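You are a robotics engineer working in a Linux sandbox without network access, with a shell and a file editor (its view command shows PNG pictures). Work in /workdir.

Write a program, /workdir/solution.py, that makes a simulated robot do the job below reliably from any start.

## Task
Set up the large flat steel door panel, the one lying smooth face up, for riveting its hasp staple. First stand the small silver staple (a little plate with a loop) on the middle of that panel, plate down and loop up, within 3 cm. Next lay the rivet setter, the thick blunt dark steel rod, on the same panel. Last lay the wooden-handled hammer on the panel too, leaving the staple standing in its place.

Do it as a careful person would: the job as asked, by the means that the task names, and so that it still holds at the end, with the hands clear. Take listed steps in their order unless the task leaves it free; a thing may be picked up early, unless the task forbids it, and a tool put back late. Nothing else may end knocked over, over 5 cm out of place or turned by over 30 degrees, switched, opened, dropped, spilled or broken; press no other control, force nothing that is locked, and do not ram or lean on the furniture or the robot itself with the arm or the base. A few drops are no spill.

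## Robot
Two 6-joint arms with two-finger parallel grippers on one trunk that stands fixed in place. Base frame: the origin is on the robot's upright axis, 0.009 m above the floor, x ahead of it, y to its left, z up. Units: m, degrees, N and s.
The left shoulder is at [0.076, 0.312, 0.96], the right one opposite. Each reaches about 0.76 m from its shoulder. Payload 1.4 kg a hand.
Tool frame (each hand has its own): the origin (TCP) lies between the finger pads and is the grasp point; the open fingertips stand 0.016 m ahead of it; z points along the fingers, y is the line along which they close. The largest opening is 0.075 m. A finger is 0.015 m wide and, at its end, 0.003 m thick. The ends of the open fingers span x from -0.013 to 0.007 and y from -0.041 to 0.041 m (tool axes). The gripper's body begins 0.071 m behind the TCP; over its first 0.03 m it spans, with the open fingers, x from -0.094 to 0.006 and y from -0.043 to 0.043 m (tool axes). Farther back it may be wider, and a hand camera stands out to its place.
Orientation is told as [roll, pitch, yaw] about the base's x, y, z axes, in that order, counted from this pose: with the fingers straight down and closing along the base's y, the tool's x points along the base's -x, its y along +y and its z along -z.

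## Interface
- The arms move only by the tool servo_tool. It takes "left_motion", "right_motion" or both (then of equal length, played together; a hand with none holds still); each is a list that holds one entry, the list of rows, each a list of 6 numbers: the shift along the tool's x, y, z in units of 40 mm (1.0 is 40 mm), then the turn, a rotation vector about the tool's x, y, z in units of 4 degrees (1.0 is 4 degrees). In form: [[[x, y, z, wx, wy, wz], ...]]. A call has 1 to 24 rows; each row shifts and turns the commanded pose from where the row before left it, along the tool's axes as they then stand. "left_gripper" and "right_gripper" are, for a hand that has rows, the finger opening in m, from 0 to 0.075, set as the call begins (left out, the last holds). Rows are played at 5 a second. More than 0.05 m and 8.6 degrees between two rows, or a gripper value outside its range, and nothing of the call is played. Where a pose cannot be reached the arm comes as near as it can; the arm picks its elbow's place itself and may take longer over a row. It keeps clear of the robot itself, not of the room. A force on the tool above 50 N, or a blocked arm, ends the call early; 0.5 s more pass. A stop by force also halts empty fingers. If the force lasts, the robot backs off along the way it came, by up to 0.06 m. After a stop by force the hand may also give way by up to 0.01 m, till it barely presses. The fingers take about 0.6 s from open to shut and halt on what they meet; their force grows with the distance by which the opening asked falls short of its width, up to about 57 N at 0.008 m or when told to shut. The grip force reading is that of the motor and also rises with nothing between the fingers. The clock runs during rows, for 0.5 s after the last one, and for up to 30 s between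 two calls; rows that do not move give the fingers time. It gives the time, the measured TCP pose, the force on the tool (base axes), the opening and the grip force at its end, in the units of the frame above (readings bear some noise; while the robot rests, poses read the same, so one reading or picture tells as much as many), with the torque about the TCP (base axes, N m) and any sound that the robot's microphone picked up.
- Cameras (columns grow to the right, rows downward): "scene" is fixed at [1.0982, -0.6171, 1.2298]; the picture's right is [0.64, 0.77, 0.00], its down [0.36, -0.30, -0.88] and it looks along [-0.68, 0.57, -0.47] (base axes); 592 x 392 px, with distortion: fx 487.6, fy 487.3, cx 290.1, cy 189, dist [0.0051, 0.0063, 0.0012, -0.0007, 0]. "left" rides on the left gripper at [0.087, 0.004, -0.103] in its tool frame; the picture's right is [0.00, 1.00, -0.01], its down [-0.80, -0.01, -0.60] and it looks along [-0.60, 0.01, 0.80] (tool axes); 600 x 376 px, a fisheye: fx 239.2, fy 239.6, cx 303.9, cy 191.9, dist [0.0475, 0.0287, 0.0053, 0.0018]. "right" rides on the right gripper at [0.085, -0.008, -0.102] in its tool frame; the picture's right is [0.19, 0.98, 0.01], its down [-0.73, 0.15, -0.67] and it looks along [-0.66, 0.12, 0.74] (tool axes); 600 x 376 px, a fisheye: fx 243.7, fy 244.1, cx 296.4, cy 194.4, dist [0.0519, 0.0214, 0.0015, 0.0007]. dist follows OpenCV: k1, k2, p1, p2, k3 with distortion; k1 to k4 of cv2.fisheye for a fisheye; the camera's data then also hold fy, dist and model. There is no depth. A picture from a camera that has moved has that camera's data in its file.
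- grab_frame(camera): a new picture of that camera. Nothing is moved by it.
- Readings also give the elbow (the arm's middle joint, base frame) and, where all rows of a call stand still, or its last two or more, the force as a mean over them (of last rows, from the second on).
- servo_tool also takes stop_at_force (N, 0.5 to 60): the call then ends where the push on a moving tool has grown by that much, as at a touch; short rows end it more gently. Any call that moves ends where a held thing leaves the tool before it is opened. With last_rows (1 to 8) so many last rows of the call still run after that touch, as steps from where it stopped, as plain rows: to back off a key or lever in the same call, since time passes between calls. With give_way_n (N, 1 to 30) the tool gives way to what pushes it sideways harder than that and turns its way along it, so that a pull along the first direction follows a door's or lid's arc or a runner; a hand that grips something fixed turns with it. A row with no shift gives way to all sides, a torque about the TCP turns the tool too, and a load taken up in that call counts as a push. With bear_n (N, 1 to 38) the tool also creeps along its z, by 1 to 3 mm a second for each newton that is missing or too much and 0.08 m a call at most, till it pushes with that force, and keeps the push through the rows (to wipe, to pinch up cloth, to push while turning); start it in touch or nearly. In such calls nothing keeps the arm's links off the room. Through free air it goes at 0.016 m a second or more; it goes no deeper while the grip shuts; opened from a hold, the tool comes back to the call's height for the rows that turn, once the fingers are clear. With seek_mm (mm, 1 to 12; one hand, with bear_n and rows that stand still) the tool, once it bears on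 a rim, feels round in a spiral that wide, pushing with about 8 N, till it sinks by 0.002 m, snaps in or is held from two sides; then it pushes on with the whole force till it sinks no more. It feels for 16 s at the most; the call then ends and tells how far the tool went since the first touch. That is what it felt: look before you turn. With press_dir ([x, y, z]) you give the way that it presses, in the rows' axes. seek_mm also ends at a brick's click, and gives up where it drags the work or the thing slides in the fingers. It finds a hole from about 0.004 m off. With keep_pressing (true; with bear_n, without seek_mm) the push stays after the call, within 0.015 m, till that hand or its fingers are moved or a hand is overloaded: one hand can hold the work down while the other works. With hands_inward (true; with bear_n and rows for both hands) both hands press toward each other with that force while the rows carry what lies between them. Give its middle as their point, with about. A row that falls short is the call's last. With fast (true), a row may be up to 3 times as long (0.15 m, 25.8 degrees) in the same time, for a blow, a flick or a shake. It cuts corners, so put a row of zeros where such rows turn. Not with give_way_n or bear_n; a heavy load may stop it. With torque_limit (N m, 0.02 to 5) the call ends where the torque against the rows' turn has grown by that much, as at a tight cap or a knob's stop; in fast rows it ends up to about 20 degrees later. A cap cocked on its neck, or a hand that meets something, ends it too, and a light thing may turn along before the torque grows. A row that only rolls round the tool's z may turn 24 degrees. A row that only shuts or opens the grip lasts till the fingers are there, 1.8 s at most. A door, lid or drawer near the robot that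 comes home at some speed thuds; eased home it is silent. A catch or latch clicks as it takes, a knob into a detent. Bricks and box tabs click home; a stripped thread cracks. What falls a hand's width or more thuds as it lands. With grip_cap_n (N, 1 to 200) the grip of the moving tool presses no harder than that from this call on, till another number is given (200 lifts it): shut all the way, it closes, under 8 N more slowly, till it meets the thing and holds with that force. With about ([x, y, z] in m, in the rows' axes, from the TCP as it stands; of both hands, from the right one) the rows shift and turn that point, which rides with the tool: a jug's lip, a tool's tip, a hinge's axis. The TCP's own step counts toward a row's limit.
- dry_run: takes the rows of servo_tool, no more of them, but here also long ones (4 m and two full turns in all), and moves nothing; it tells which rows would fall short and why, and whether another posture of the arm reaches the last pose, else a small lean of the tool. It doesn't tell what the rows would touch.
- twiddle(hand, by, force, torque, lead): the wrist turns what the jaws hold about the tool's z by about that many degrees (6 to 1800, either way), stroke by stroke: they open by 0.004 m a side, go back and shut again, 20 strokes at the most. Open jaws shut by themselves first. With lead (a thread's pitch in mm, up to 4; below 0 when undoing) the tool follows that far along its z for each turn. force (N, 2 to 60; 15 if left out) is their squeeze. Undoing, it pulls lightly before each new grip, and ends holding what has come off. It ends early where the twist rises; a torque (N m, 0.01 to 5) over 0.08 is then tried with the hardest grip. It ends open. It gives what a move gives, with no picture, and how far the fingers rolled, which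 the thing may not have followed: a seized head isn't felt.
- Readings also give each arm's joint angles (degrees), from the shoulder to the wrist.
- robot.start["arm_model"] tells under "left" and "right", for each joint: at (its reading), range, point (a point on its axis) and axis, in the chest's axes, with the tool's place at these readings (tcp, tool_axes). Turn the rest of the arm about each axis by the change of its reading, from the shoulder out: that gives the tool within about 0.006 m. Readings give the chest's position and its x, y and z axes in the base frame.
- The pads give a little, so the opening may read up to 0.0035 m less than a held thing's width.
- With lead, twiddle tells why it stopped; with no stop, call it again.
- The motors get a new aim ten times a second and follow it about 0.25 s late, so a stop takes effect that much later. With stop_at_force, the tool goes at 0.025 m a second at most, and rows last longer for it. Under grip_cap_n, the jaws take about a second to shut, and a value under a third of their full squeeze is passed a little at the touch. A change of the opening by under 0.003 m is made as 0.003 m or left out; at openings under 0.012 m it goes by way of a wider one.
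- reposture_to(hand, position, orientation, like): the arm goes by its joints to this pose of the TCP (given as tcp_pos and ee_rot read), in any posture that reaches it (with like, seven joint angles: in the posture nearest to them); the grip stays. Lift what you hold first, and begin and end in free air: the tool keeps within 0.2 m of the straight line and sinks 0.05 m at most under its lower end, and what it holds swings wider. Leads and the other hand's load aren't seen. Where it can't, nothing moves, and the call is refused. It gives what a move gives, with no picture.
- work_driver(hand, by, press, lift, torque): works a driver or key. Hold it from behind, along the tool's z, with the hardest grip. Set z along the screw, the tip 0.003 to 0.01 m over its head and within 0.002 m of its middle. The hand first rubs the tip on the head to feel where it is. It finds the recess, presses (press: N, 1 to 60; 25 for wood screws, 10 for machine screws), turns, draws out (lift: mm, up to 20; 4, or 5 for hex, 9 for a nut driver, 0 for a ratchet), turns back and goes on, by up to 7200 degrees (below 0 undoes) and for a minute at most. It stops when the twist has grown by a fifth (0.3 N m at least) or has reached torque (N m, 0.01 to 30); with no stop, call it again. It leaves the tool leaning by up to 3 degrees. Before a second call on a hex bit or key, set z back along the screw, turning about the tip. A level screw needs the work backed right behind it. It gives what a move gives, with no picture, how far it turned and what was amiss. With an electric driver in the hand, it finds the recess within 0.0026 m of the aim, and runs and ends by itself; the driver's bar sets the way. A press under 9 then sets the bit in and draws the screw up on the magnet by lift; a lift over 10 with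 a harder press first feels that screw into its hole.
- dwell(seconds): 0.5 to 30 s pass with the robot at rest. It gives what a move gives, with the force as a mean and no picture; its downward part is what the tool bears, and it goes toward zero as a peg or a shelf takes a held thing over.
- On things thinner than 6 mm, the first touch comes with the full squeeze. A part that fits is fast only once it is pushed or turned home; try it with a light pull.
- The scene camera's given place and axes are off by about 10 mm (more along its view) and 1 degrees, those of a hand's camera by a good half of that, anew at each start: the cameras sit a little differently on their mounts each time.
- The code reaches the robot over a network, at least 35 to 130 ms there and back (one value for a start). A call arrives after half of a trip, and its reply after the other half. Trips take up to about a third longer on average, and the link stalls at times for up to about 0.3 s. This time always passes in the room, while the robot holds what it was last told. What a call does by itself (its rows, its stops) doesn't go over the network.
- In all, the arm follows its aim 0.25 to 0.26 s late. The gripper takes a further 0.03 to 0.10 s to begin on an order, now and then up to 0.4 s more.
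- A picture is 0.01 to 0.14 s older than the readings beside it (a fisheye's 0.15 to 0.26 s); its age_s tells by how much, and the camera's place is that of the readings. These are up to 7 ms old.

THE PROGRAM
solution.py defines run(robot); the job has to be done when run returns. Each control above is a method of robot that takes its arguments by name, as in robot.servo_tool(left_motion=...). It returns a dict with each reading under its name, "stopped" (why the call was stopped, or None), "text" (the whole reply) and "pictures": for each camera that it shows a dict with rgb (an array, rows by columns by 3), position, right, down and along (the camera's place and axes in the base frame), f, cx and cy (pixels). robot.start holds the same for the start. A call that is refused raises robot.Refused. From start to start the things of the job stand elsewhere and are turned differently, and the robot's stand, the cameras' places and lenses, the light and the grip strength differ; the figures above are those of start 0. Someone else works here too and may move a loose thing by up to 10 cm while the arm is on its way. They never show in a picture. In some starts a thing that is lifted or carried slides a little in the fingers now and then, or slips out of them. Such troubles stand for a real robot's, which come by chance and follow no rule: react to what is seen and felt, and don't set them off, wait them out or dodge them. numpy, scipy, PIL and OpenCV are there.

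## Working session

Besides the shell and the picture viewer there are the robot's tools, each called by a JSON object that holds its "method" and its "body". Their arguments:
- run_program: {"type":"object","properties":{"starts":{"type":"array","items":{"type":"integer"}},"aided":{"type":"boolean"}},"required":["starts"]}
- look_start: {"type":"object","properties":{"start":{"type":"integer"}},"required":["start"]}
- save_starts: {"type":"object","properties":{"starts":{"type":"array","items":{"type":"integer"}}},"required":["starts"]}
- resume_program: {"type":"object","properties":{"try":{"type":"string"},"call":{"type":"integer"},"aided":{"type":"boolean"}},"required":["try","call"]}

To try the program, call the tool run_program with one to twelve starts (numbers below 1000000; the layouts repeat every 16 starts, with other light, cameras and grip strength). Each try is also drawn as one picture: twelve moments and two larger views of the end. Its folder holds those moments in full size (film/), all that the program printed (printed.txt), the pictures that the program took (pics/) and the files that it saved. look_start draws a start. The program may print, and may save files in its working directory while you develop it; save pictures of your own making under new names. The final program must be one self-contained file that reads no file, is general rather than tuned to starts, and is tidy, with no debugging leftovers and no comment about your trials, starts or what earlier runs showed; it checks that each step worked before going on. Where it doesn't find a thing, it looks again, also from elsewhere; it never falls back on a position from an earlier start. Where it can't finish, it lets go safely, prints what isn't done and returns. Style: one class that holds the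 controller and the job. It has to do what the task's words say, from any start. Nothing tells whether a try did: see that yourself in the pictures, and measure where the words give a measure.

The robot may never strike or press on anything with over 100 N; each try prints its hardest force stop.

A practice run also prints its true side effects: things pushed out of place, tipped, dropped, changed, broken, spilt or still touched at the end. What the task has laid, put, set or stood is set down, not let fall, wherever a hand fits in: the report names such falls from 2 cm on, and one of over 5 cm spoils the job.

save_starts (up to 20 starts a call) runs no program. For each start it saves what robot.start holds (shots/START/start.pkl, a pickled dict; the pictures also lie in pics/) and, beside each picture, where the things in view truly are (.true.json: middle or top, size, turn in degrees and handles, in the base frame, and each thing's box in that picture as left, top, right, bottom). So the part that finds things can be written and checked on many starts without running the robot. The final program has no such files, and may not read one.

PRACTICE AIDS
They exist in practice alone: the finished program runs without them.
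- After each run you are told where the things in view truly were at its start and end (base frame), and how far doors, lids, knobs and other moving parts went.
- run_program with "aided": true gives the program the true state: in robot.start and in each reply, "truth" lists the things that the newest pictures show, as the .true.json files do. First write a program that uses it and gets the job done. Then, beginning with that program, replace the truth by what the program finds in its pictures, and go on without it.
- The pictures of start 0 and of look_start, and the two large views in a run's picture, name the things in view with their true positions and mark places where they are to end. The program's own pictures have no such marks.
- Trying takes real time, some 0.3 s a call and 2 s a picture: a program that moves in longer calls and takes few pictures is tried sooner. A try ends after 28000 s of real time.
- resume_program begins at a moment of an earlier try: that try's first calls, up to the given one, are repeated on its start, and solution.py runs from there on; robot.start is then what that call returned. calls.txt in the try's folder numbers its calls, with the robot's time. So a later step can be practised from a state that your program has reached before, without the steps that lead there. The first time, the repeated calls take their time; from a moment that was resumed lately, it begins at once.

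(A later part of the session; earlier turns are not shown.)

```bash
cd /workdir; sed -n 1,520p dev/main.py
```

```text
"""Sets up a steel door panel for riveting: the staple on its middle, then the rivet setter and the hammer on it.

Things are found by laying their outlines on the edges in the hand cameras' pictures. The arms' readings are some
degrees off, so each picture is first placed by the panel's outline, and a Kalman filter learns the arms' errors from that.

A pose is [x, y, z, roll, pitch, yaw]. The panel is [x, y, height of its top, yaw, scale]; all sizes grow with that scale.
"""
import re
from contextlib import suppress
from functools import lru_cache
from itertools import product
from types import SimpleNamespace

import cv2
import numpy as np
from scipy import ndimage
from scipy.linalg import block_diag
from scipy.spatial.transform import Rotation

# Geometry

UP = np.array([0.0, 0.0, 1.0])


def wrap(angle, period=360.0):
    return (angle + period / 2) % period - period / 2


def unit(degrees):
    return np.array([np.cos(np.radians(degrees)), np.sin(np.radians(degrees)), 0.0])


def yaw_axes(degrees):
    return np.array([unit(degrees), unit(degrees + 90), UP]).T


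def turn_axes(vector):
    return cv2.Rodrigues(np.asarray(vector, float))[0]


def apart(first, second):
    """Distance between two points, seen from above."""
    return np.linalg.norm(first[:2] - second[:2])


def make_pose(position, lean=0.0, heading=0.0):
    """A pose whose fingers lean away from straight down toward the heading, and close across it."""
    return np.array([*position, 0.0, -lean, heading], float)


def tool_axes(pose):
    return Rotation.from_euler("xyz", pose[3:], degrees=True).as_matrix() * [-1, 1, -1]


def raised(pose, height):
    return pose + [0, 0, height, 0, 0, 0]


def displaced(pose, twist):
    """The pose shifted by twist[:3] and turned about its TCP by the rotation vector twist[3:]."""
    turn = Rotation.from_rotvec(twist[3:]) * Rotation.from_euler("xyz", pose[3:], degrees=True)
    return pose + np.r_[twist[:3], wrap(turn.as_euler("xyz", degrees=True) - pose[3:])]


def motion_row(start, end):
    axes = tool_axes(start)
    turn = Rotation.from_matrix(axes.T @ tool_axes(end)).as_rotvec(degrees=True)
    return np.r_[axes.T @ (end - start)[:3] / 0.04, turn / 4].tolist()


def ball_row(start, end, radius, count):
    return np.c_[np.linspace(start, end, count), np.full(count, radius)]


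def in_room(balls, origin, axes, scale=1.0):
    return np.c_[scale * balls[:, :3] @ axes.T + origin, scale * balls[:, 3]]


def gap_between(first, second):
    return (np.linalg.norm(first[:, None, :3] - second[:, :3], axis=2) - first[:, 3:] - second[:, 3]).min(initial=1.0)


# The arms

HANDS = ("left", "right")
OTHER_HAND = {"left": "right", "right": "left"}
SIDE = {"left": 1, "right": -1}
SHOULDER = {hand: np.array([0.06, 0.3 * SIDE[hand], 0.96]) for hand in HANDS}
WRIST = np.array([-0.044, 0.0, -0.1663])
UPPER_ARM, FOREARM, WRIST_LINK, TIP = 0.264, 0.2522, 0.074, 0.016
STIFFNESS = np.array([80.0, 80.0, 10.0, 10.0])
CAMERA_LEAN = 47  # the lean at which the hand's camera meets a level handle that the fingers hold


def bearing(hand, point):
    reach = point[:2] - SHOULDER[hand][:2]
    return np.degrees(np.arctan2(reach[1], reach[0]))


def posture(hand, pose):
    """The arm's posture for a pose: its joints' places and axes, and the degrees to spare before a limit."""
    axes = tool_axes(pose)
    wrist = pose[:3] + axes @ WRIST
    out, side, _ = yaw_axes(bearing(hand, wrist)).T
    pitch = np.arctan2(axes[:, 2] @ out, axes[2, 2]) % (2 * np.pi)
    shoulder = SHOULDER[hand] + 0.02 * out
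    cuff = wrist - WRIST_LINK * (np.sin(pitch) * out + np.cos(pitch) * UP)
    span = cuff - shoulder
    cosine = (span @ span - UPPER_ARM ** 2 - FOREARM ** 2) / (2 * UPPER_ARM * FOREARM)
    bend = np.arccos(np.clip(cosine, -1, 1))
    swing = np.arctan2(span @ out, span[2]) - np.arctan2(FOREARM * np.sin(bend), UPPER_ARM + FOREARM * np.cos(bend))
    elbow = shoulder + UPPER_ARM * (np.sin(swing) * out + np.cos(swing) * UP)
    hinge = np.sin(pitch) * UP - np.cos(pitch) * out
    roll = np.degrees(np.arctan2(hinge @ axes[:, 1], -hinge @ axes[:, 0]))
    spare = min(101.8 - np.degrees(pitch - swing - bend), (116 - abs(roll)) / 2, (0.995 - cosine) * 70)
    return SimpleNamespace(spare=spare, joints=np.array([shoulder, elbow, cuff, wrist]), axes=np.array([side, side, side, hinge]))


def sag(hand, pose):
    """How the soft joints let the tool sink and tip for each newton that it bears."""
    arm = posture(hand, pose)
    levers = np.cross(arm.axes, pose[:3] - arm.joints)
    return -levers[:, 2] / STIFFNESS @ np.hstack([levers, arm.axes])


def within_reach(hand, pose):
    """The pose, with the fingers leant outward as far as the arm needs to take it."""
    arm = posture(hand, pose)
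    while arm.spare < 0.5:
        leant = displaced(pose, np.r_[0, 0, 0, -np.radians(0.7) * arm.axes[0]])
        spare, arm = arm.spare, posture(hand, leant)
        if arm.spare < spare + 0.05:
            break
        pose = leant
    return pose


def tip_drop(lean):
    """How far the lowest corner of the fingertips lies under the TCP."""
    return TIP * np.cos(np.radians(lean)) + 0.006 * np.sin(np.radians(lean))


def hand_bulk(pose, opening, camera):
    """The hand's camera and then its fingers, as balls."""
    balls = [[*camera, 0.012]]
    for back in (0.002, 0.012, 0.024, 0.038, 0.054, 0.072):
        radius = 0.0015 + 0.07 * back + 1.4 * back ** 2
        heel = radius - 0.003 - 0.6 * back - 9 * back ** 2
        for y in (opening / 2 + radius, -opening / 2 - radius):
            balls += list(ball_row((0.007 - radius, y, TIP - back), (heel, y, TIP - back), radius, 4))
    return in_room(np.array(balls), pose[:3], tool_axes(pose))


# Pictures

def to_pixels(view, points):
    """Fisheye projection of points of the base frame."""
    local = (points - view.place) @ view.axes
    radius = np.hypot(local[..., 0], local[..., 1]) + 1e-9
    angle = np.arctan2(radius, local[..., 2])
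    gain = angle * np.polyval([*view.dist[::-1], 1.0], angle ** 2) / radius
    return local[..., :2] * gain[..., None] * view.focal + view.centre


def project_edges(view, points, tangents):
    """Pixels of points on edges, and the edges' normals in the picture."""
    pixels = to_pixels(view, points)
    along = to_pixels(view, points + 1e-3 * tangents) - pixels
    return pixels, along[:, ::-1] * [-1, 1] / np.linalg.norm(along, axis=1, keepdims=True)


def sample(image, pixels):
    flat = np.clip(pixels, -9, 9999).astype(np.float32).reshape(-1, pixels.shape[-2], 2)
    return cv2.remap(image, flat, None, cv2.INTER_LINEAR).reshape(pixels.shape[:-1] + image.shape[2:])


def make_view(hand, picture, pose, opening, mount):
    """A picture with its camera, its tone (light, blue, red) and a mask of what the hand leaves free."""
    rgb = np.asarray(picture["rgb"], np.float32)
    axes = Rotation.from_matrix(np.array([picture[key] for key in ("right", "down", "along")]).T).as_matrix()
    view = SimpleNamespace(hand=hand, pose=pose, opening=opening, place=picture["position"] - tool_axes(pose) @ mount, axes=axes,
                           focal=np.array([picture["f"], picture["fy"]]), dist=np.array(picture["dist"]),
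                           centre=np.array([picture["cx"], picture["cy"]]))
    red, green, blue = cv2.split(np.log(cv2.GaussianBlur(rgb, (0, 0), 0.8) + 12))
    view.tone = cv2.merge([(red + green + blue) / 3, blue - (red + green) / 2, red - green])
    lit = (cv2.GaussianBlur(rgb.max(axis=2), (0, 0), 2) > 12).astype(np.uint8)
    free = cv2.fillConvexPoly(np.zeros_like(lit), cv2.convexHull(cv2.findNonZero(lit)), 1)
    sections = (TIP, -0.003, 0.003), (-0.02, -0.031, 0.010), (-0.056, -0.094, 0.028)
    hulls = [[(x, side * (opening / 2 + y), z) for z, heel, thick in pair for x in (heel, 0.007) for y in (0, thick)]
             for side in (-1, 1) for pair in (sections[:2], sections[1:])]
    across = np.linspace(-1, 1, 5) * max(opening / 2 + 0.03, 0.05)
    hulls.append([(x, y, z) for x in (-0.09, 0.007) for y in across for z in (-0.054, -0.12)])
    for hull in hulls:
        pixels = to_pixels(view, np.array(hull) @ tool_axes(pose).T + pose[:3])
        cv2.fillConvexPoly(free, cv2.convexHull(pixels.round().astype(np.int32)), 0)
    view.free = cv2.erode(free, np.ones((9, 9), np.uint8), borderValue=0).astype(np.float32)
    return view


def shifted(view, error):
    """The view as it is if the hand is off its reading by this twist."""
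    turn, tcp = turn_axes(error[3:]), view.pose[:3]
    return SimpleNamespace(**{**vars(view), "axes": turn @ view.axes, "place": tcp + error[:3] + turn @ (view.place - tcp)})


def ridges(strength, scale):
    """Thin the edge strengths along each profile to their peaks, placed to a fraction of a pixel."""
    before, after = np.roll(strength, 1, axis=1), np.roll(strength, -1, axis=1)
    peak = (strength > before) & (strength >= after) & (strength > 0)
    height = peak * strength ** 2 / (strength ** 2 + scale ** 2)
    shift = np.clip(0.5 * (after - before) / np.maximum(2 * strength - before - after, 1e-6), -0.5, 0.5)
    return (height * (1 - np.abs(shift)) + np.roll(height * np.maximum(shift, 0), 1, axis=1)
            + np.roll(height * np.maximum(-shift, 0), -1, axis=1))


def best_step(response, slopes, mean, cov, tries):
    """The step in an outline's parameters that lays the most of its points on strong edges."""
    reach = response.shape[1] // 2
    offsets, rows, info = np.arange(-reach, reach + 1.0), np.arange(len(response)), np.linalg.inv(cov)
    steps = np.random.default_rng(0).multivariate_normal(mean, cov, tries)
    steps[0] = 0
    outer = (slopes[:, :, None] * slopes[:, None, :]).reshape(len(slopes), -1)

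    def lookup(table):
        at = np.clip(steps @ slopes.T + reach, 0, 2 * reach - 1e-6)
        low = at.astype(int)
        return table[rows, low] * (low + 1 - at) + table[rows, low + 1] * (at - low)

    response = response * (np.abs(offsets) < reach - 1)
    for blur in (5.0, 3.0, 1.8, 1.0) if tries > 1 else (1.5, 1.0):
        kernel = np.exp(-0.5 * ((offsets[:, None] - offsets) / blur) ** 2)
        mass = response @ kernel
        target = (response * offsets) @ kernel / (mass + 1e-9)
        for _ in range(4):
            pull = 0.5 * lookup(mass / (mass + 0.3)) / blur ** 2
            normal = (pull @ outer).reshape(-1, *cov.shape) + info
            steps = np.linalg.solve(normal, ((pull * lookup(target)) @ slopes + info @ mean)[..., None])[..., 0]
    support = lookup(np.minimum(mass, 1))
    gain = 0.5 * np.log1p(support / 0.3).sum(axis=1) - 0.5 * (((steps - mean) @ info) * (steps - mean)).sum(axis=1)
    best = np.argmax(gain)
    return steps[best], np.linalg.inv(normal[best]), support[best], gain[best]


def fit_outline(outline, edges, view, mean, cov, tries):
    """Fit outline(params), which gives pixels and outward normals, to the view under a Gaussian prior."""
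    params = np.array(mean, float)
    nudges = np.diag(np.sqrt(np.diag(cov)) * 1e-3)
    for count, reach in ((tries, 45), (1, 8), (1, 8)):
        pixels, normals = outline(params)
        slopes = np.array([((outline(params + nudge)[0] - pixels) * normals).sum(axis=1) / nudge.sum() for nudge in nudges]).T
        profiles = pixels[:, None] + np.arange(-reach - 1, reach + 2)[:, None] * normals[:, None]
        tone, free = sample(view.tone, profiles), sample(view.free, profiles) > 0.99
        response = edges(tone[:, :-2] - tone[:, 2:]) * (free[:, :-2] & free[:, 2:])
        step, spread, support, gain = best_step(response, slopes, mean - params, cov, count)
        params = params + step
    seen = free[:, reach + 1]
    return SimpleNamespace(params=params, cov=spread, gain=gain, seen=seen.sum(), match=support[seen].sum() / max(seen.sum(), 1))


def finger_outline(view, mount):
    back = np.linspace(0.003, 0.03, 14)
    inner = np.c_[-0.0022 - 0.77 * back, np.full(14, -0.0006), TIP - back][::-1]
    tip = np.c_[np.full(6, 0.006), np.linspace(0.0004, 0.0014, 6), np.full(6, TIP)]
    outer = np.c_[np.full(14, 0.007), 0.0017 + 0.14 * back + 1.45 * back ** 2, TIP - back]
    points, tangents, axes = [], [], tool_axes(view.pose)
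    for side in (-1, 1):
        for edge in (inner, tip, outer):
            points.append((edge + [0, view.opening / 2, 0]) * [1, side, 1] + mount)
            tangents.append(-side * np.gradient(points[-1], axis=0))
    return project_edges(view, np.vstack(points) @ axes.T + view.pose[:3], np.vstack(tangents) @ axes.T)


def find_mount(shot):
    """How far the camera sits off its given place on the hand, by the open fingers in its picture."""
    view = make_view(*shot, np.zeros(3))
    view.free[:] = 1
    along = tool_axes(view.pose).T @ view.axes[:, 2]
    return fit_outline(lambda mount: finger_outline(view, mount), lambda step: ridges(-step[..., 0], 0.08), view,
                       np.zeros(3), 0.004 ** 2 * np.eye(3) + 0.007 ** 2 * np.outer(along, along), 300)


# The panel, and the arms' errors against it

PANEL_HALF = np.array([0.232, 0.147])
PANEL_THICKNESS = 0.028
# The edges of its top as start, end and number of points. The last is the seam beside its lip.
PANEL_EDGES = (((0.2306, 0.1476, -0.0012), (-0.2336, 0.1476, -0.0012), 36),
               ((-0.2336, 0.1476, -0.0012), (-0.2336, -0.1223, -0.0012), 28),
               ((0.2306, -0.1223, -0.0012), (0.2306, 0.1476, -0.0012), 28),
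               ((-0.2455, -0.147, 0), (0.2455, -0.147, 0), 36),
               ((-0.2455, -0.1223, 0), (-0.2455, -0.147, 0), 4),
               ((0.2455, -0.147, 0), (0.2455, -0.1223, 0), 4),
               ((-0.2336, -0.1223, 0), (0.2306, -0.1223, 0), 28))
PANEL_POINTS = np.vstack([np.linspace(start, end, 2 * count + 1)[1::2] for start, end, count in PANEL_EDGES])
PANEL_TANGENTS = np.vstack([[np.subtract(end, start)] * count for start, end, count in PANEL_EDGES])
SEAM = slice(-PANEL_EDGES[-1][2], None)

# An arm's error is a twist (mm, degrees) in the tool's axes, one in the arm's plane and four that grow with its posture.
ERROR_UNITS = np.r_[[1e-3] * 3, [np.pi / 180] * 3]
ARM_SPREAD = np.r_[2, 2, 1.5, 0.5, 0.5, 3, 3, 2, 2.5, 2, 2.7, 1.3,
                   [1.5, 1.5, 1.2, 0.3, 0.3, 0.3] * 2, [1.5, 5, 1.5, 0.4, 0.4, 0.4] * 2]
VIEW_SPREAD = np.array([1.5, 1.5, 1.5, 0.25, 0.25, 0.25]) * ERROR_UNITS


def panel_middle(panel):
    return panel[:3] + yaw_axes(panel[3]) @ [-0.001, 0.005, 0]


def on_panel_axes(panel, points):
    return ((points - panel[:3]) @ yaw_axes(panel[3]))[..., :2]


def panel_margin(panel, points):
    """How far points lie inside the panel's edge, seen from above."""
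    return (PANEL_HALF * panel[4] - np.abs(on_panel_axes(panel, points))).min(axis=-1)


def off_panel(panel, point):
    """The direction that leads away from the panel across its nearest edge."""
    place = on_panel_axes(panel, point)
    nearest = np.argmin(PANEL_HALF * panel[4] - np.abs(place))
    return np.sign(place[nearest]) * yaw_axes(panel[3])[:, nearest]


def surface_height(panel, points):
    return panel[2] - PANEL_THICKNESS * panel[4] * (panel_margin(panel, points) < 0)


def gap_to_panel(panel, balls):
    beyond = np.c_[np.abs(on_panel_axes(panel, balls[:, :3])) - (PANEL_HALF + [0.006, 0]) * panel[4], balls[:, 2] - panel[2]]
    return (np.linalg.norm(np.maximum(beyond, 0), axis=1) + np.minimum(beyond.max(axis=1), 0) - balls[:, 3]).min()


def panel_outline(view, panel):
    axes = yaw_axes(panel[3])
    return project_edges(view, panel[4] * PANEL_POINTS @ axes.T + panel[:3], PANEL_TANGENTS @ axes.T)


def panel_edges(step):
    """The steel is lighter and bluer than the bench; the seam may show either way."""
    strength = step[..., 0] + 1.5 * step[..., 1]
    strength[SEAM] = np.abs(step[SEAM, :, 0])
    return ridges(strength, 0.06)


def panel_guesses(view, count=2):
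    """Rough places for the panel: level rectangles of its shape whose sides lie on edges of steel."""
    cell, level = 0.006, 0.8
    grid = np.arange(-0.6, 0.6, cell)
    found = []
    for yaw in np.arange(0, 180, 6.0):
        ground = [0.55, 0, level] + grid[None, :, None] * unit(yaw) + grid[:, None, None] * unit(yaw + 90)
        pixels = to_pixels(view, ground)
        free = cv2.erode(sample(view.free, pixels), np.ones((3, 3))) > 0.99
        dv, du = np.gradient(sample(view.tone, pixels) @ np.float32([1, 1.5, 0]))
        slope = np.hypot(du, dv) + 1e-6
        rises = [cv2.dilate(np.float32(np.where(free, np.maximum(rise / slope, 0) ** 6 * slope / (slope + 0.05), 0.25)), np.ones(slack))
                 for rise, slack in ((du, (1, 5)), (-du, (1, 5)), (dv, (5, 1)), (-dv, (5, 1)))]
        for height in np.arange(0.68, 0.93, 0.015):
            scale, zoom = height / 0.753, (view.place[2] - level) / (view.place[2] - height)
            a, b = np.round(np.array([0.232, 0.14]) * scale * zoom / cell).astype(int)
            score = sum(np.sqrt(np.abs(ndimage.shift(cv2.blur(rise, box), shift, order=0))) for rise, box, shift in
                        zip(rises, [(1, 2 * b)] * 2 + [(2 * a, 1)] * 2, [(0, a), (0, -a), (b, 0), (-b, 0)]))
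            spot = ground[np.unravel_index(np.argmax(score), score.shape)]
            found.append((score.max(), np.r_[view.place + (spot - view.place) / zoom, yaw, scale]))
    guesses = []
    for _, guess in sorted(found, key=lambda entry: -entry[0]):
        if len(guesses) < count and all(np.linalg.norm((guess - other)[:3]) > 0.05 or abs(wrap(guess[3] - other[3], 180)) > 13
                                        for other in guesses):
            guesses.append(guess)
    return [guess + [0, 0, 0, flip, 0] for guess in guesses for flip in (0, -180)]


def new_belief(panel):
    """Mean and covariance of the panel and both arms' errors. A larger workplace is also a higher one."""
    cov = np.diag(np.r_[0.04, 0.04, 0.02, 5, 0.03, ARM_SPREAD, ARM_SPREAD] ** 2)
    larger = np.zeros(len(cov))
    larger[[2, 4]] = 0.03, 0.04
    return np.r_[panel, np.zeros(len(cov) - 5)], cov + np.outer(larger, larger)


def error_basis(hand, pose):
    """The matrix that gives a hand's error at this pose from a belief's mean."""
    axes, reach = tool_axes(pose), pose[:3] - SHOULDER[hand]
    plane = yaw_axes(bearing(hand, pose[:3] + axes @ WRIST))
    fingers = plane.T @ axes[:, 2]
    factors = 1, (reach @ plane[:, 0] - 0.45) / 0.15, (reach[2] + 0.05) / 0.12, (fingers[0] - 0.3) / 0.25, fingers[1] / 0.25
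    own = np.hstack([block_diag(axes, axes) * ERROR_UNITS] + [block_diag(plane, plane) * ERROR_UNITS * f for f in factors])
    return np.hstack([np.zeros((6, 5)), own * (hand == "left"), own * (hand == "right")])


def register(belief, view):
    """Place a view by the panel's edges. Gives the new belief and the view, astray if the edges are not where they should be."""
    mean, cov = belief
    pick = np.vstack([np.eye(5, len(mean)), error_basis(view.hand, view.pose)])
    expected, doubt = pick @ mean, pick @ cov @ pick.T + np.diag(np.r_[np.zeros(5), VIEW_SPREAD] ** 2)
    fit = fit_outline(lambda params: panel_outline(shifted(view, params[5:]), params[:5]), panel_edges, view, expected, doubt, 200)
    telling = fit.seen >= 45 and view.place[2] - mean[2] > 0.06
    found = telling and fit.match > 0.72
    view = shifted(view, (fit.params if found else expected)[5:])
    view.gain, view.astray = fit.gain * found, telling and fit.match < 0.63
    if found:
        gain = cov @ pick.T @ np.linalg.inv(doubt)
        belief = mean + gain @ (fit.params - expected), cov - gain @ (doubt - fit.cov) @ gain.T
    return belief, view


def register_all(panel, views):
    """How well the views bear out a guess at the panel, and the belief that they lead to."""
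    total, belief = 0.0, new_belief(panel)
    for view in views:
        belief, view = register(belief, view)
        total += view.gain
    return total, belief


# The staple, the setter and the hammer

def line(start, end, count, rounding=0.0, flat=0.0):
    """An edge of a thing, given in mm: its points, the radius of its rounding and half the height of its upright face."""
    return np.c_[np.linspace(start, end, count), np.broadcast_to(rounding, count), np.full(count, flat)] / 1000


def arc(centre, first, second, degrees, rounding=0.0):
    points = [centre + unit(angle)[:2] @ [first, second] for angle in np.linspace(*degrees, 8)]
    return np.c_[points, np.full(8, rounding), np.zeros(8)] / 1000


def both_sides(*curves):
    return [side for curve in curves for side in (curve, curve[::-1])]


def both_ends(*curves):
    return [end for curve in curves for end in (curve, curve * [-1, -1, 1, 1, 1])]


# A part is a set of edges, counter-clockwise from above, and its looks: the ways in which it may differ from what
# lies round it, as weights of light, blue, red and light without glints.
MIRROR = (-7, 7, -7, 0), (7, 7, -7, 0), (0, 12, -12, 0)
WOOD = (0, -8, 8, 0), (0, -5, 5, -3), (5, -5, 5, 0)
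GLINT = ((5, 0, 0, -5),)
PLATE = both_ends(line((9.9, -10.5, 1), (9.9, 10.5, 1), 8), line((7, 13.6, 1), (-7, 13.6, 1), 6)), MIRROR
HOLES = both_ends(arc((0, 8.3, 1), (0, 1.8, 0), (1.8, 0, 0), (0, 315))), MIRROR
LOOP = [line((6.8, 0, 4), (6.8, 0, 13), 5, 0.7), arc((0, 0, 12.3), (6.8, 0, 0), (0, 0, 6.8), (20, 160), 0.7),
        line((-6.8, 0, 13), (-6.8, 0, 4), 5, 0.7), arc((0, 0, 12.3), (4.4, 0, 0), (0, 0, -4.4), (20, 335), 0.7)], ((-6, 0, 0, 0),)
SHANK = (both_ends(line((29, 0, 13.5), (-29, 0, 13.5), 14, 11.6), line((38, -6, 13.5), (38, 6, 13.5), 5, 5, 7)),
         ((0, 6, -6, -2), (0, 2, -2, -7)))
STREAKS = both_sides(line((27, 0, 13.5), (-27, 0, 13.5), 12, 8)), GLINT
HEAD = both_ends(line((4, -40, 14), (4, 40, 14), 16, 9, 5), line((6, 37, 14), (-6, 37, 14), 5, 9, 3)), ((0, 3, -3, -9),)
CHEEK = both_ends(line((9.5, -13, 26), (9.5, 13, 26), 8), line((7, 16.5, 26), (-7, 16.5, 26), 5)), GLINT
HANDLE = (both_sides(line((-70, 0, 13), (-20, 0, 14), 10, 9), line((-150, 0, 11), (-80, 0, 12), 8, np.linspace(11.5, 9.8, 8)))
          + [line((-13.5, -6, 22), (-13.5, 6, 22), 5)], WOOD)
LEVEL = 0.015

# The things, in the order of the job. The fingers close across a thing's x axis.
#   clutter: how much edges round about count against it
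#   sure, likely: the likeness that a first and a repeated sighting need
#   bulk, balance: the room it takes, as balls, and the place along x of its centre of mass
#   grips: the places along x where it can be taken, with fingers so wide open and their tips so high over the ground
#   run_in: how far along x the fingers move as they come down, to keep off the hammer's head
#   widths: the least and greatest opening of a good hold
MODELS = {
    "staple": SimpleNamespace(
        parts=(PLATE, LOOP, HOLES), yaws=np.arange(0, 180, 10), clutter=1.5, sure=0.6, likely=0.45,
        bulk=np.array([[x, y, 0.001, 0.001] for x in (-0.01, 0.01) for y in (-0.014, 0.014)] + [[0, 0, 0.0125, 0.0075]]),
        balance=0.0, grips=(0.0,), opening=0.026, tip_height=0.006, run_in=0.0, widths=(0.0004, 0.02), weight=0.0),
    "setter": SimpleNamespace(
        parts=(SHANK, STREAKS), yaws=np.arange(0, 180, 7.5), clutter=1.0, sure=0.48, likely=0.39,
        bulk=ball_row((-0.029, 0, 0.0135), (0.029, 0, 0.0135), 0.0135, 6),
        balance=0.0, grips=(0.0,), opening=0.052, tip_height=0.004, run_in=0.0, widths=(0.016, 0.036), weight=3.0),
    "hammer": SimpleNamespace(
        parts=(HEAD, HANDLE, CHEEK), yaws=np.arange(0, 360, 4), clutter=0.0, sure=0.45, likely=0.36,
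        bulk=np.vstack([ball_row((0.004, -0.033, 0.014), (0.004, 0.033, 0.014), 0.014, 6),
                        ball_row((-0.018, 0, 0.014), (-0.238, 0, 0.01), 0.01, 20)]),
        balance=-0.018, grips=(-0.029, -0.05, -0.07, -0.09), opening=0.052, tip_height=0.003, run_in=0.03,
        widths=(0.013, 0.032), weight=3.8),
}


def make_thing(name, origin, yaw, tilt=0.0, roll=0.0):
    """A thing that rests on its origin. A tilt raises its -x end, a roll its +y side."""
    axes = Rotation.from_euler("xyz", (roll, tilt, yaw), degrees=True).as_matrix()
    return SimpleNamespace(name=name, model=MODELS[name], origin=np.array(origin, float), axes=axes,
                           yaw=yaw, tilt=tilt, roll=roll, likeness=0.0)


def bulk(thing, panel):
    return in_room(thing.model.bulk, thing.origin, thing.axes, panel[4])


def restings(name, panel, point, yaw):
    """The ways in which a thing may lie over this point: flat, or propped up by the panel's edge."""
    flat = make_thing(name, np.r_[point[:2], surface_height(panel, point)], yaw)
    balls = bulk(flat, panel)
    props = (panel[2] - flat.origin[2]) * (panel_margin(panel, balls[:, :3]) > -balls[:, 3])
    if name == "staple" or not props.any():
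        return [flat]
    slopes = np.array(list(product(np.linspace(-0.6, 0.6, 41), repeat=2)))
    lifts = (props - panel[4] * slopes @ flat.model.bulk[:, :2].T).max(axis=1)
    lowest = np.argmin(lifts + flat.model.balance * slopes[:, 0] + 1e-4 * np.abs(slopes).sum(axis=1))
    tilt, roll = np.degrees(np.arctan(slopes[lowest] * [-1, 1]))
    return [flat, make_thing(name, flat.origin + lifts[lowest] * UP, yaw, tilt, roll)]


def in_sight(view, panel, points):
    """Whether points are in the picture and hidden neither by the hand nor by the panel."""
    rays = points - view.place
    crossing = view.place + rays * (panel[2] - view.place[2]) / np.minimum(rays[..., 2:], -1e-3)
    hidden = (points[..., 2] < panel[2] - 0.006) & (panel_margin(panel, crossing) > 0)
    return (sample(view.free, to_pixels(view, points)) > 0.99) & ~hidden


def steepness(view, points):
    """The sine of the angle at which the camera looks down on the points."""
    rays = view.place - points
    return rays[..., 2] / np.linalg.norm(rays, axis=-1)


def silhouette(curve, axes, eye):
    """Points and outward normals of an edge as they are seen from the eye, all told from the thing's origin."""
```

```bash
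cd /workdir; sed -n 520,860p dev/main.py
```

```text
    """Points and outward normals of an edge as they are seen from the eye, all told from the thing's origin."""
    points = curve[:, :3] @ axes.T
    normals = np.cross(points - eye, np.gradient(points, axis=0))
    normals /= np.linalg.norm(normals, axis=1, keepdims=True)
    return points + curve[:, 3:4] * normals + curve[:, 4:] * np.tanh(5 * normals[:, 2:]) * UP, normals


def edge_probes(curve, axes, eye, cell):
    """Where an edge shows in level maps of the picture: columns of the cell's x and y, the map's level and the edge's facing."""
    points, normals = silhouette(curve, axes, eye)
    levels = np.round(points[:, 2:] / LEVEL)
    points = points + (eye - points) * (levels * LEVEL - points[:, 2:]) / np.maximum(eye[2] - points[:, 2:], 0.02)
    facings = 10 * np.round(np.degrees(np.arctan2(normals[:, 1], normals[:, 0])) / 10)
    return np.c_[np.round(points[:, :2] / cell), levels, facings].astype(int)


def match_parts(parts, view, panel, origin, radius, turns, cell, slack=1, stride=1, flat=False):
    """How well the picture's edges bear out each part, for each turn and each spot of a grid round the origin."""
    eye = view.place - origin
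    probes = [[[edge_probes(curve * panel[4], axes * [-1, -1, 1] if part is LOOP and axes[:, 1] @ eye > 0 else axes, eye, cell)
                for curve in part[0]] for axes in turns] for part in parts]
    cells = np.vstack([curve[:, :2] for part in probes for turn in part for curve in turn] + [[0, 0]])
    (left, low), (right, high), half = cells.min(axis=0), cells.max(axis=0), int(radius / cell)
    y, x = np.mgrid[low - half:high + half + 1, left - half:right + half + 1] * cell
    ground = origin + np.dstack([x, y, 0 * x])
    if not flat:
        ground[..., 2] = surface_height(panel, ground)

    def window(image, i, j):
        return image[j - low:j - low + 2 * half + 1:stride, i - left:i - left + 2 * half + 1:stride]

    @lru_cache(None)
    def layer(level):
        points = ground + level * LEVEL * UP
        tone = cv2.GaussianBlur(sample(view.tone, to_pixels(view, points)), (0, 0), 0.7)
        disc = cv2.getStructuringElement(cv2.MORPH_ELLIPSE, (int(0.01 / cell) * 2 + 1,) * 2)
        return np.dstack([tone, cv2.morphologyEx(tone[..., 0], cv2.MORPH_OPEN, disc)]), in_sight(view, panel, points)

    @lru_cache(None)
    def slopes(level, look):
        dy, dx = np.gradient(layer(level)[0] @ np.float32(look))
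        slope = np.hypot(dx, dy) + np.float32(1e-6)
        return dx / slope, dy / slope, slope ** 2 / (slope ** 2 + 15 * cell + 0.3 * cv2.blur(slope, (7, 7)) ** 2)

    @lru_cache(80)
    def edges(level, look, facing):
        dx, dy, strength = slopes(level, look)
        agree = np.maximum(cv2.addWeighted(dx, -unit(facing)[0], dy, -unit(facing)[1], 0), 0.1)
        response = cv2.dilate(cv2.pow(agree, 12) * strength, np.ones((2 * slack + 1,) * 2))
        return np.where(layer(level)[1], response, np.float32(0.2))

    def support(curves, look):
        shares = [sum(window(edges(level, look, facing), i, j) for i, j, level, facing in curve.tolist()) / len(curve)
                  for curve in curves]
        return np.prod(np.add(shares, 0.1), axis=0) ** (1 / len(curves)) - 0.1

    scores = [[np.max([support(curves, look) for look in part[1]], axis=0) for curves in turned] for part, turned in zip(parts, probes)]
    return np.maximum(scores, 0), window(ground, 0, 0)


def likeness(name, scores):
    """One score from those of the parts. The staple's plate can vanish against steel, so its loop may stand in for it."""
    if name == "staple":
        return 0.8 * np.maximum(scores[0], 0.4 * scores[0] + 0.7 * scores[1]) + 0.3 * scores[2:].sum(axis=0)
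    if name == "setter":
        return scores[0] ** 0.7 * scores[1] ** 0.3
    return (scores[0] * scores[1]) ** 0.4 * scores[2] ** 0.2


def thing_guesses(name, view, panel, centre, radius, count):
    """The likeliest rough places for a thing round the centre. The staple's holes are too small for this."""
    model, small = MODELS[name], name == "staple"
    scores, spots = match_parts([part for part in model.parts if part is not HOLES], view, panel, centre, radius,
                                [yaw_axes(yaw) for yaw in model.yaws], 0.002, slack=0 if small else 1, stride=1 if small else 2)
    scores = likeness(name, scores)
    best = scores.max(axis=0) * (steepness(view, spots) > 0.4) * in_sight(view, panel, spots + 0.01 * UP)
    guesses = []
    for _ in range(count):
        row, column = np.unravel_index(np.argmax(best), best.shape)
        if best[row, column] > 0:
            guesses += restings(name, panel, spots[row, column], model.yaws[np.argmax(scores[:, row, column])])
        best[np.linalg.norm(spots - spots[row, column], axis=2) < 0.025] = 0
    return guesses


def clutter_round(thing, view, panel):
    """The share of the ground just round a thing's first part that shows edges."""
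    half = np.abs(np.vstack(thing.model.parts[0][0])) @ [[1, 0, 0], [0, 1, 0], [0, 0, 0], [1, 1, 0], [0, 0, 0]]
    square = np.clip([1.25 * unit(angle) for angle in np.arange(0, 360, 7.5)], -1, 1)
    ring = np.vstack([square * (half.max(axis=0) + margin) for margin in (0.012, 0.02, 0.028)])
    points = thing.origin + panel[4] * ring @ yaw_axes(thing.yaw).T
    slopes = sample(np.hypot(*np.gradient(view.tone[..., 0])), to_pixels(view, points))[in_sight(view, panel, points)]
    return np.sum(slopes ** 2 / (slopes ** 2 + 0.01)) / max(len(slopes), 1)


def fit_thing(guess, view, panel, radius=0.009):
    """The thing as it lies best on the picture near a guess, with its likeness."""
    name, model = guess.name, guess.model
    if name == "staple":
        yaws, cell = np.arange(0, 180, 7.5), 0.0007
    else:
        yaws, cell = guess.yaw + model.yaws[1] * np.linspace(-1.5, 1.5, 9), 0.0012
    turns = [yaw_axes(yaw - guess.yaw) @ guess.axes for yaw in yaws]
    scores, spots = match_parts(model.parts, view, panel, guess.origin, radius, turns, cell, flat=True)
    scores = likeness(name, scores)
    best = np.unravel_index(np.argmax(scores), scores.shape)
    thing = make_thing(name, spots[best[1:]], yaws[best[0]], guess.tilt, guess.roll)
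    thing.likeness = scores[best] * (1 - model.clutter * clutter_round(thing, view, panel))
    return thing


def likeliest_first(things):
    return sorted(things, key=lambda thing: -thing.likeness)


# The job

HOVER, CLOSE, HIGH = 0.125, 0.21, 0.29  # heights of the camera over what it inspects
CARRY_GAP = 0.015  # room under a carried thing
TOUCH_LAG = 0.008  # a hand that stays this far over its commanded pose, and sinks no more, rests on something
FRICTION = 20.0  # the most that the joints' friction shows as force on an empty hand
SKID = 0.009  # how far the soft wrist lets the staple skid outward as it is set down
ATTEMPTS = 8
# Rounds of wide views, each view told by how far ahead of the panel and to either side of it the hands look.
SURVEYS = (((-0.06, 0.42), (0.05, 0.33)), ((-0.08, 0.17), (0.04, 0.17)), ((-0.16, 0.33), (-0.08, 0.58)))


class RivetingSetUp:
    """The controller and the job. Poses are where the hand truly is; readings and aims are in the robot's own terms."""

    def __init__(self, robot):
        self.robot = robot
        self.state = robot.start
        self.aim = {hand: self.reading(hand) for hand in HANDS}
        self.load = dict.fromkeys(HANDS, 0.0)
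        self.mount = {hand: np.zeros(3) for hand in HANDS}
        self.belief = new_belief(np.array([0.55, 0.0, 0.9, 90.0, 1.0]))
        self.surveys = {}
        self.things = {}
        self.holder = None

    @property
    def panel(self):
        return self.belief[0][:5]

    @property
    def bench(self):
        return self.panel[2] - PANEL_THICKNESS * self.panel[4]

    def reading(self, hand):
        return np.r_[self.state[f"{hand}_tcp_pos"], self.state[f"{hand}_ee_rot"]]

    def opening(self, hand):
        return self.state[f"{hand}_gripper_width"]

    def lag(self, hand):
        return self.reading(hand)[2] - self.aim[hand][2]

    def pose(self, hand):
        reading = self.reading(hand)
        return displaced(reading, error_basis(hand, reading) @ self.belief[0])

    def as_read(self, hand, pose):
        return displaced(pose, -error_basis(hand, pose) @ self.belief[0])

    def reaches(self, hand, pose, spare=2.0):
        return posture(hand, self.as_read(hand, pose)).spare >= spare

    def camera_body(self, hand):
        start = self.robot.start
        picture, axes = start["pictures"][hand], tool_axes(np.r_[0, 0, 0, start[f"{hand}_ee_rot"]])
        return axes.T @ (picture["position"] - 0.011 * np.array(picture["along"]) - start[f"{hand}_tcp_pos"]) - self.mount[hand]

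    # Moving

    def play(self, aims, speed=0.15, rest=1, grip=None):
        """Take the commanded poses straight to the aims and rest for some rows. False if the robot ended the move early."""
        steps = np.array([aim - self.aim[hand] for hand, aim in aims.items()])
        shift, turn = np.linalg.norm(steps.reshape(-1, 2, 3), axis=2).max(axis=0)
        count = int(np.ceil(max(5 * shift / speed, turn / 5)))
        path = [np.array([self.aim[hand] for hand in aims])]
        for ways in np.linspace(path[0], path[0] + steps, count + 1)[1:]:
            ways = np.array([within_reach(hand, way) for hand, way in zip(aims, ways)])
            turn = np.linalg.norm((ways - path[-1])[:, 3:], axis=1).max()
            path += list(np.linspace(path[-1], ways, int(turn / 6.3) + 2)[1:])
        path += path[-1:] * rest
        for first in range(0, len(path) - 1, 24):
            parts = dict(zip(aims, np.swapaxes(path[first:first + 25], 0, 1)))
            call = {f"{hand}_motion": [[motion_row(*pair) for pair in zip(part, part[1:])]] for hand, part in parts.items()}
            if grip is not None:
                call.update({f"{hand}_gripper": float(grip) for hand in aims})
            self.state = self.robot.servo_tool(**call)
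            if self.state["stopped"]:
                self.aim.update({hand: self.reading(hand) for hand in aims})
                return False
            short_row = re.search(r"out of reach\D*(\d+)", self.state["text"])
            if short_row:
                for hand, part in parts.items():
                    self.command(hand, part[:int(short_row[1])][-1])
                return False
            self.aim.update({hand: part[-1] for hand, part in parts.items()})
        return True

    def command(self, hand, aim):
        """Give a nearby aim outright, as a row that falls short leaves the commanded pose unknown."""
        self.aim[hand] = aim
        for pose in (aim, self.reading(hand)):
            with suppress(self.robot.Refused):
                self.state = self.robot.reposture_to(hand=hand, position=pose[:3].tolist(), orientation=pose[3:].tolist(),
                                                     like=self.state[f"{hand}_joint angles"])
                self.aim[hand] = pose
                return

    def aim_for(self, hand, pose):
        reading = self.as_read(hand, pose)
        return displaced(reading, -self.load[hand] * sag(hand, reading))

    def move(self, hand, pose, **how):
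        return self.play({hand: self.aim_for(hand, pose)}, **how)

    def settle(self, hand, pose, within):
        """Work against the joints' friction until the tool is at the pose or meets something. Gives what is left to go."""
        for _ in range(5):
            miss = pose - self.pose(hand)
            aim = self.aim[hand] + miss
            pressing = (self.lag(hand) > 0.011 and miss[2] < 0 or np.linalg.norm((aim - self.aim_for(hand, pose))[:3]) > 0.022
                        or np.linalg.norm(self.state[f"{hand}_wrist_force"]) > FRICTION)
            if np.abs(miss[:3]).max() < within or pressing or not self.play({hand: aim}, speed=0.04):
                break
        return np.abs((pose - self.pose(hand))[:3]).max()

    def travel(self, hand, pose, grip=None):
        """Move an empty hand, high enough to pass over everything."""
        here, safe = self.pose(hand), self.bench + 0.105
        if apart(pose, here) > 0.03 or abs(pose[5] - here[5]) > 15:
            for way in (here, pose):
                if way[2] < safe - 0.01:
                    self.move(hand, raised(way, safe - way[2]), rest=0)
        return self.move(hand, pose, rest=2, grip=grip)

    def park(self, hand):
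        pose = make_pose((0.28, 0.42 * SIDE[hand], 1.01), 6)
        if np.linalg.norm((pose - self.pose(hand))[:3]) > 0.03:
            self.travel(hand, pose)

    # Seeing

    def shot(self, hand):
        return hand, self.robot.grab_frame(camera=hand)["pictures"][hand], self.reading(hand), self.opening(hand)

    def look(self, hand):
        """A new picture, placed in the room by the panel's edges."""
        mean, cov = self.belief
        drift = np.zeros(len(mean))
        drift[[0, 1, 3]] = 0.002, 0.002, 0.4
        self.belief, view = register((mean, cov + np.diag(drift ** 2)), make_view(*self.shot(hand), self.mount[hand]))
        return view

    def viewpoint(self, hand, target, height, heading):
        """The steepest pose from which the camera has the target in the open part of its picture."""
        for lean in range(0, 50, 2):
            pose = make_pose((0, 0, 0), lean, heading)
            camera = target + height * (UP - np.tan(np.radians(lean + 18)) * unit(heading))
            pose[:3] = camera - tool_axes(pose) @ self.camera_body(hand)
            pose[0] = max(pose[0], 0.27)
            if self.reaches(hand, pose):
                break
        return pose

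    def find_panel(self):
        """Look from above with both hands, from more places if need be, until the panel and the cameras' mounts are clear."""
        self.play({hand: raised(self.aim[hand], max(1.0 - self.aim[hand][2], 0)) for hand in HANDS})
        shots, mounts = [], {hand: [] for hand in HANDS}
        for x, y, z, lean, grip in ((0.32, 0.14, 1.05, 15, 0.075), (0.44, 0.15, 1.05, 23, 0.0), (0.38, 0.22, 1.08, 25, 0.075),
                                    (0.3, 0.15, 1.1, 28, 0.06), (0.5, 0.15, 1.08, 35, 0.075)):
            self.play({hand: make_pose((x, y * SIDE[hand], z), lean) for hand in HANDS}, rest=3, grip=grip)
            for hand in HANDS:
                shots.append(self.shot(hand))
                if grip:
                    mounts[hand].append(find_mount(shots[-1]))
            if len(shots) < 4:
                continue
            fits = {hand: max(mounts[hand], key=lambda fit: fit.match) for hand in HANDS}
            self.mount = {hand: fit.params for hand, fit in fits.items()}
            views = [make_view(*shot, self.mount[shot[0]]) for shot in shots]
            trials = [register_all(guess, views[i:] + views[:i]) for i in range(-4, 0) for guess in panel_guesses(views[i])]
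            _, (mean, _) = max(trials, key=lambda trial: trial[0])
            total, belief = register_all(mean[:5], views)
            if total > 230 and all(fit.match > 0.7 for fit in fits.values()):
                break
        if total < 150:
            raise RuntimeError("the panel was not found")
        self.belief = belief

    def survey(self, ahead, aside):
        """Wide views of the bench to both sides, each with the point that it looks at."""
        if (ahead, aside) not in self.surveys:
            views = []
            for hand in sorted(HANDS, key=lambda hand: self.pose(hand)[1] * SIDE[hand]):
                target = np.r_[self.panel[:2] + [ahead, aside * SIDE[hand]], self.bench]
                self.travel(hand, self.viewpoint(hand, target, min(0.34, 1.14 - self.bench), 0.0), 0.0)
                views.append((self.look(hand), target))
            self.surveys[ahead, aside] = views
        return self.surveys[ahead, aside]

    def sightings(self, name, view, centre, radius, count):
        """What looks like the thing round the centre and is none of the other things, best first."""
        fits = [fit_thing(guess, view, self.panel, 0.02 if guess.tilt or guess.roll else 0.009)
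                for guess in thing_guesses(name, view, self.panel, centre, radius, count)]
        return likeliest_first(fit for fit in fits if gap_between(bulk(fit, self.panel), self.obstacles(name)) > -0.008)

    def leads(self, name, views):
        """The places that are most worth a close look, by all the wide views that show them."""
        leads = []
        for thing in likeliest_first(thing for view, target in views for thing in self.sightings(name, view, target, 0.28, 10)):
            if thing.likeness > 0.7 * thing.model.likely and all(apart(thing.origin, lead.origin) > 0.03 for lead in leads):
                showing = [view for view, _ in views if self.shows(view, thing)]
                thing.likeness = np.mean([fit_thing(thing, view, self.panel).likeness for view in showing] or thing.likeness)
                leads.append(thing)
        return [lead for lead in likeliest_first(leads)[:3] if lead.likeness > 0.7 * lead.model.likely]

    def shows(self, view, thing):
        return steepness(view, thing.origin) > 0.35 and in_sight(view, self.panel, bulk(thing, self.panel)[:12, :3]).mean() > 0.7

    def look_for(self, name, point, height, turn):
        """The best sighting of a thing, if any, in a new picture of the place round the point."""
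        hand = min(HANDS, key=lambda hand: apart(point, SHOULDER[hand]))
        for panel_checked in (False, True):
            self.park(OTHER_HAND[hand])
            self.travel(hand, self.viewpoint(hand, point, height, bearing(hand, point) + turn), 0.075 if height == CLOSE else 0.0)
            view = self.look(hand)
            if panel_checked or not view.astray:
                return next(iter(self.sightings(name, view, point, 0.13, 6)), None)
            self.find_panel()

    def inspect(self, expected, vantages):
        """Look round where a thing is expected, from each (height, turn) in turn, until a close look shows it clearly.

        Gives a list of that sighting, or else of the faint ones that bear each other out.
        """
        model, earlier, faint = expected.model, [expected], []
```

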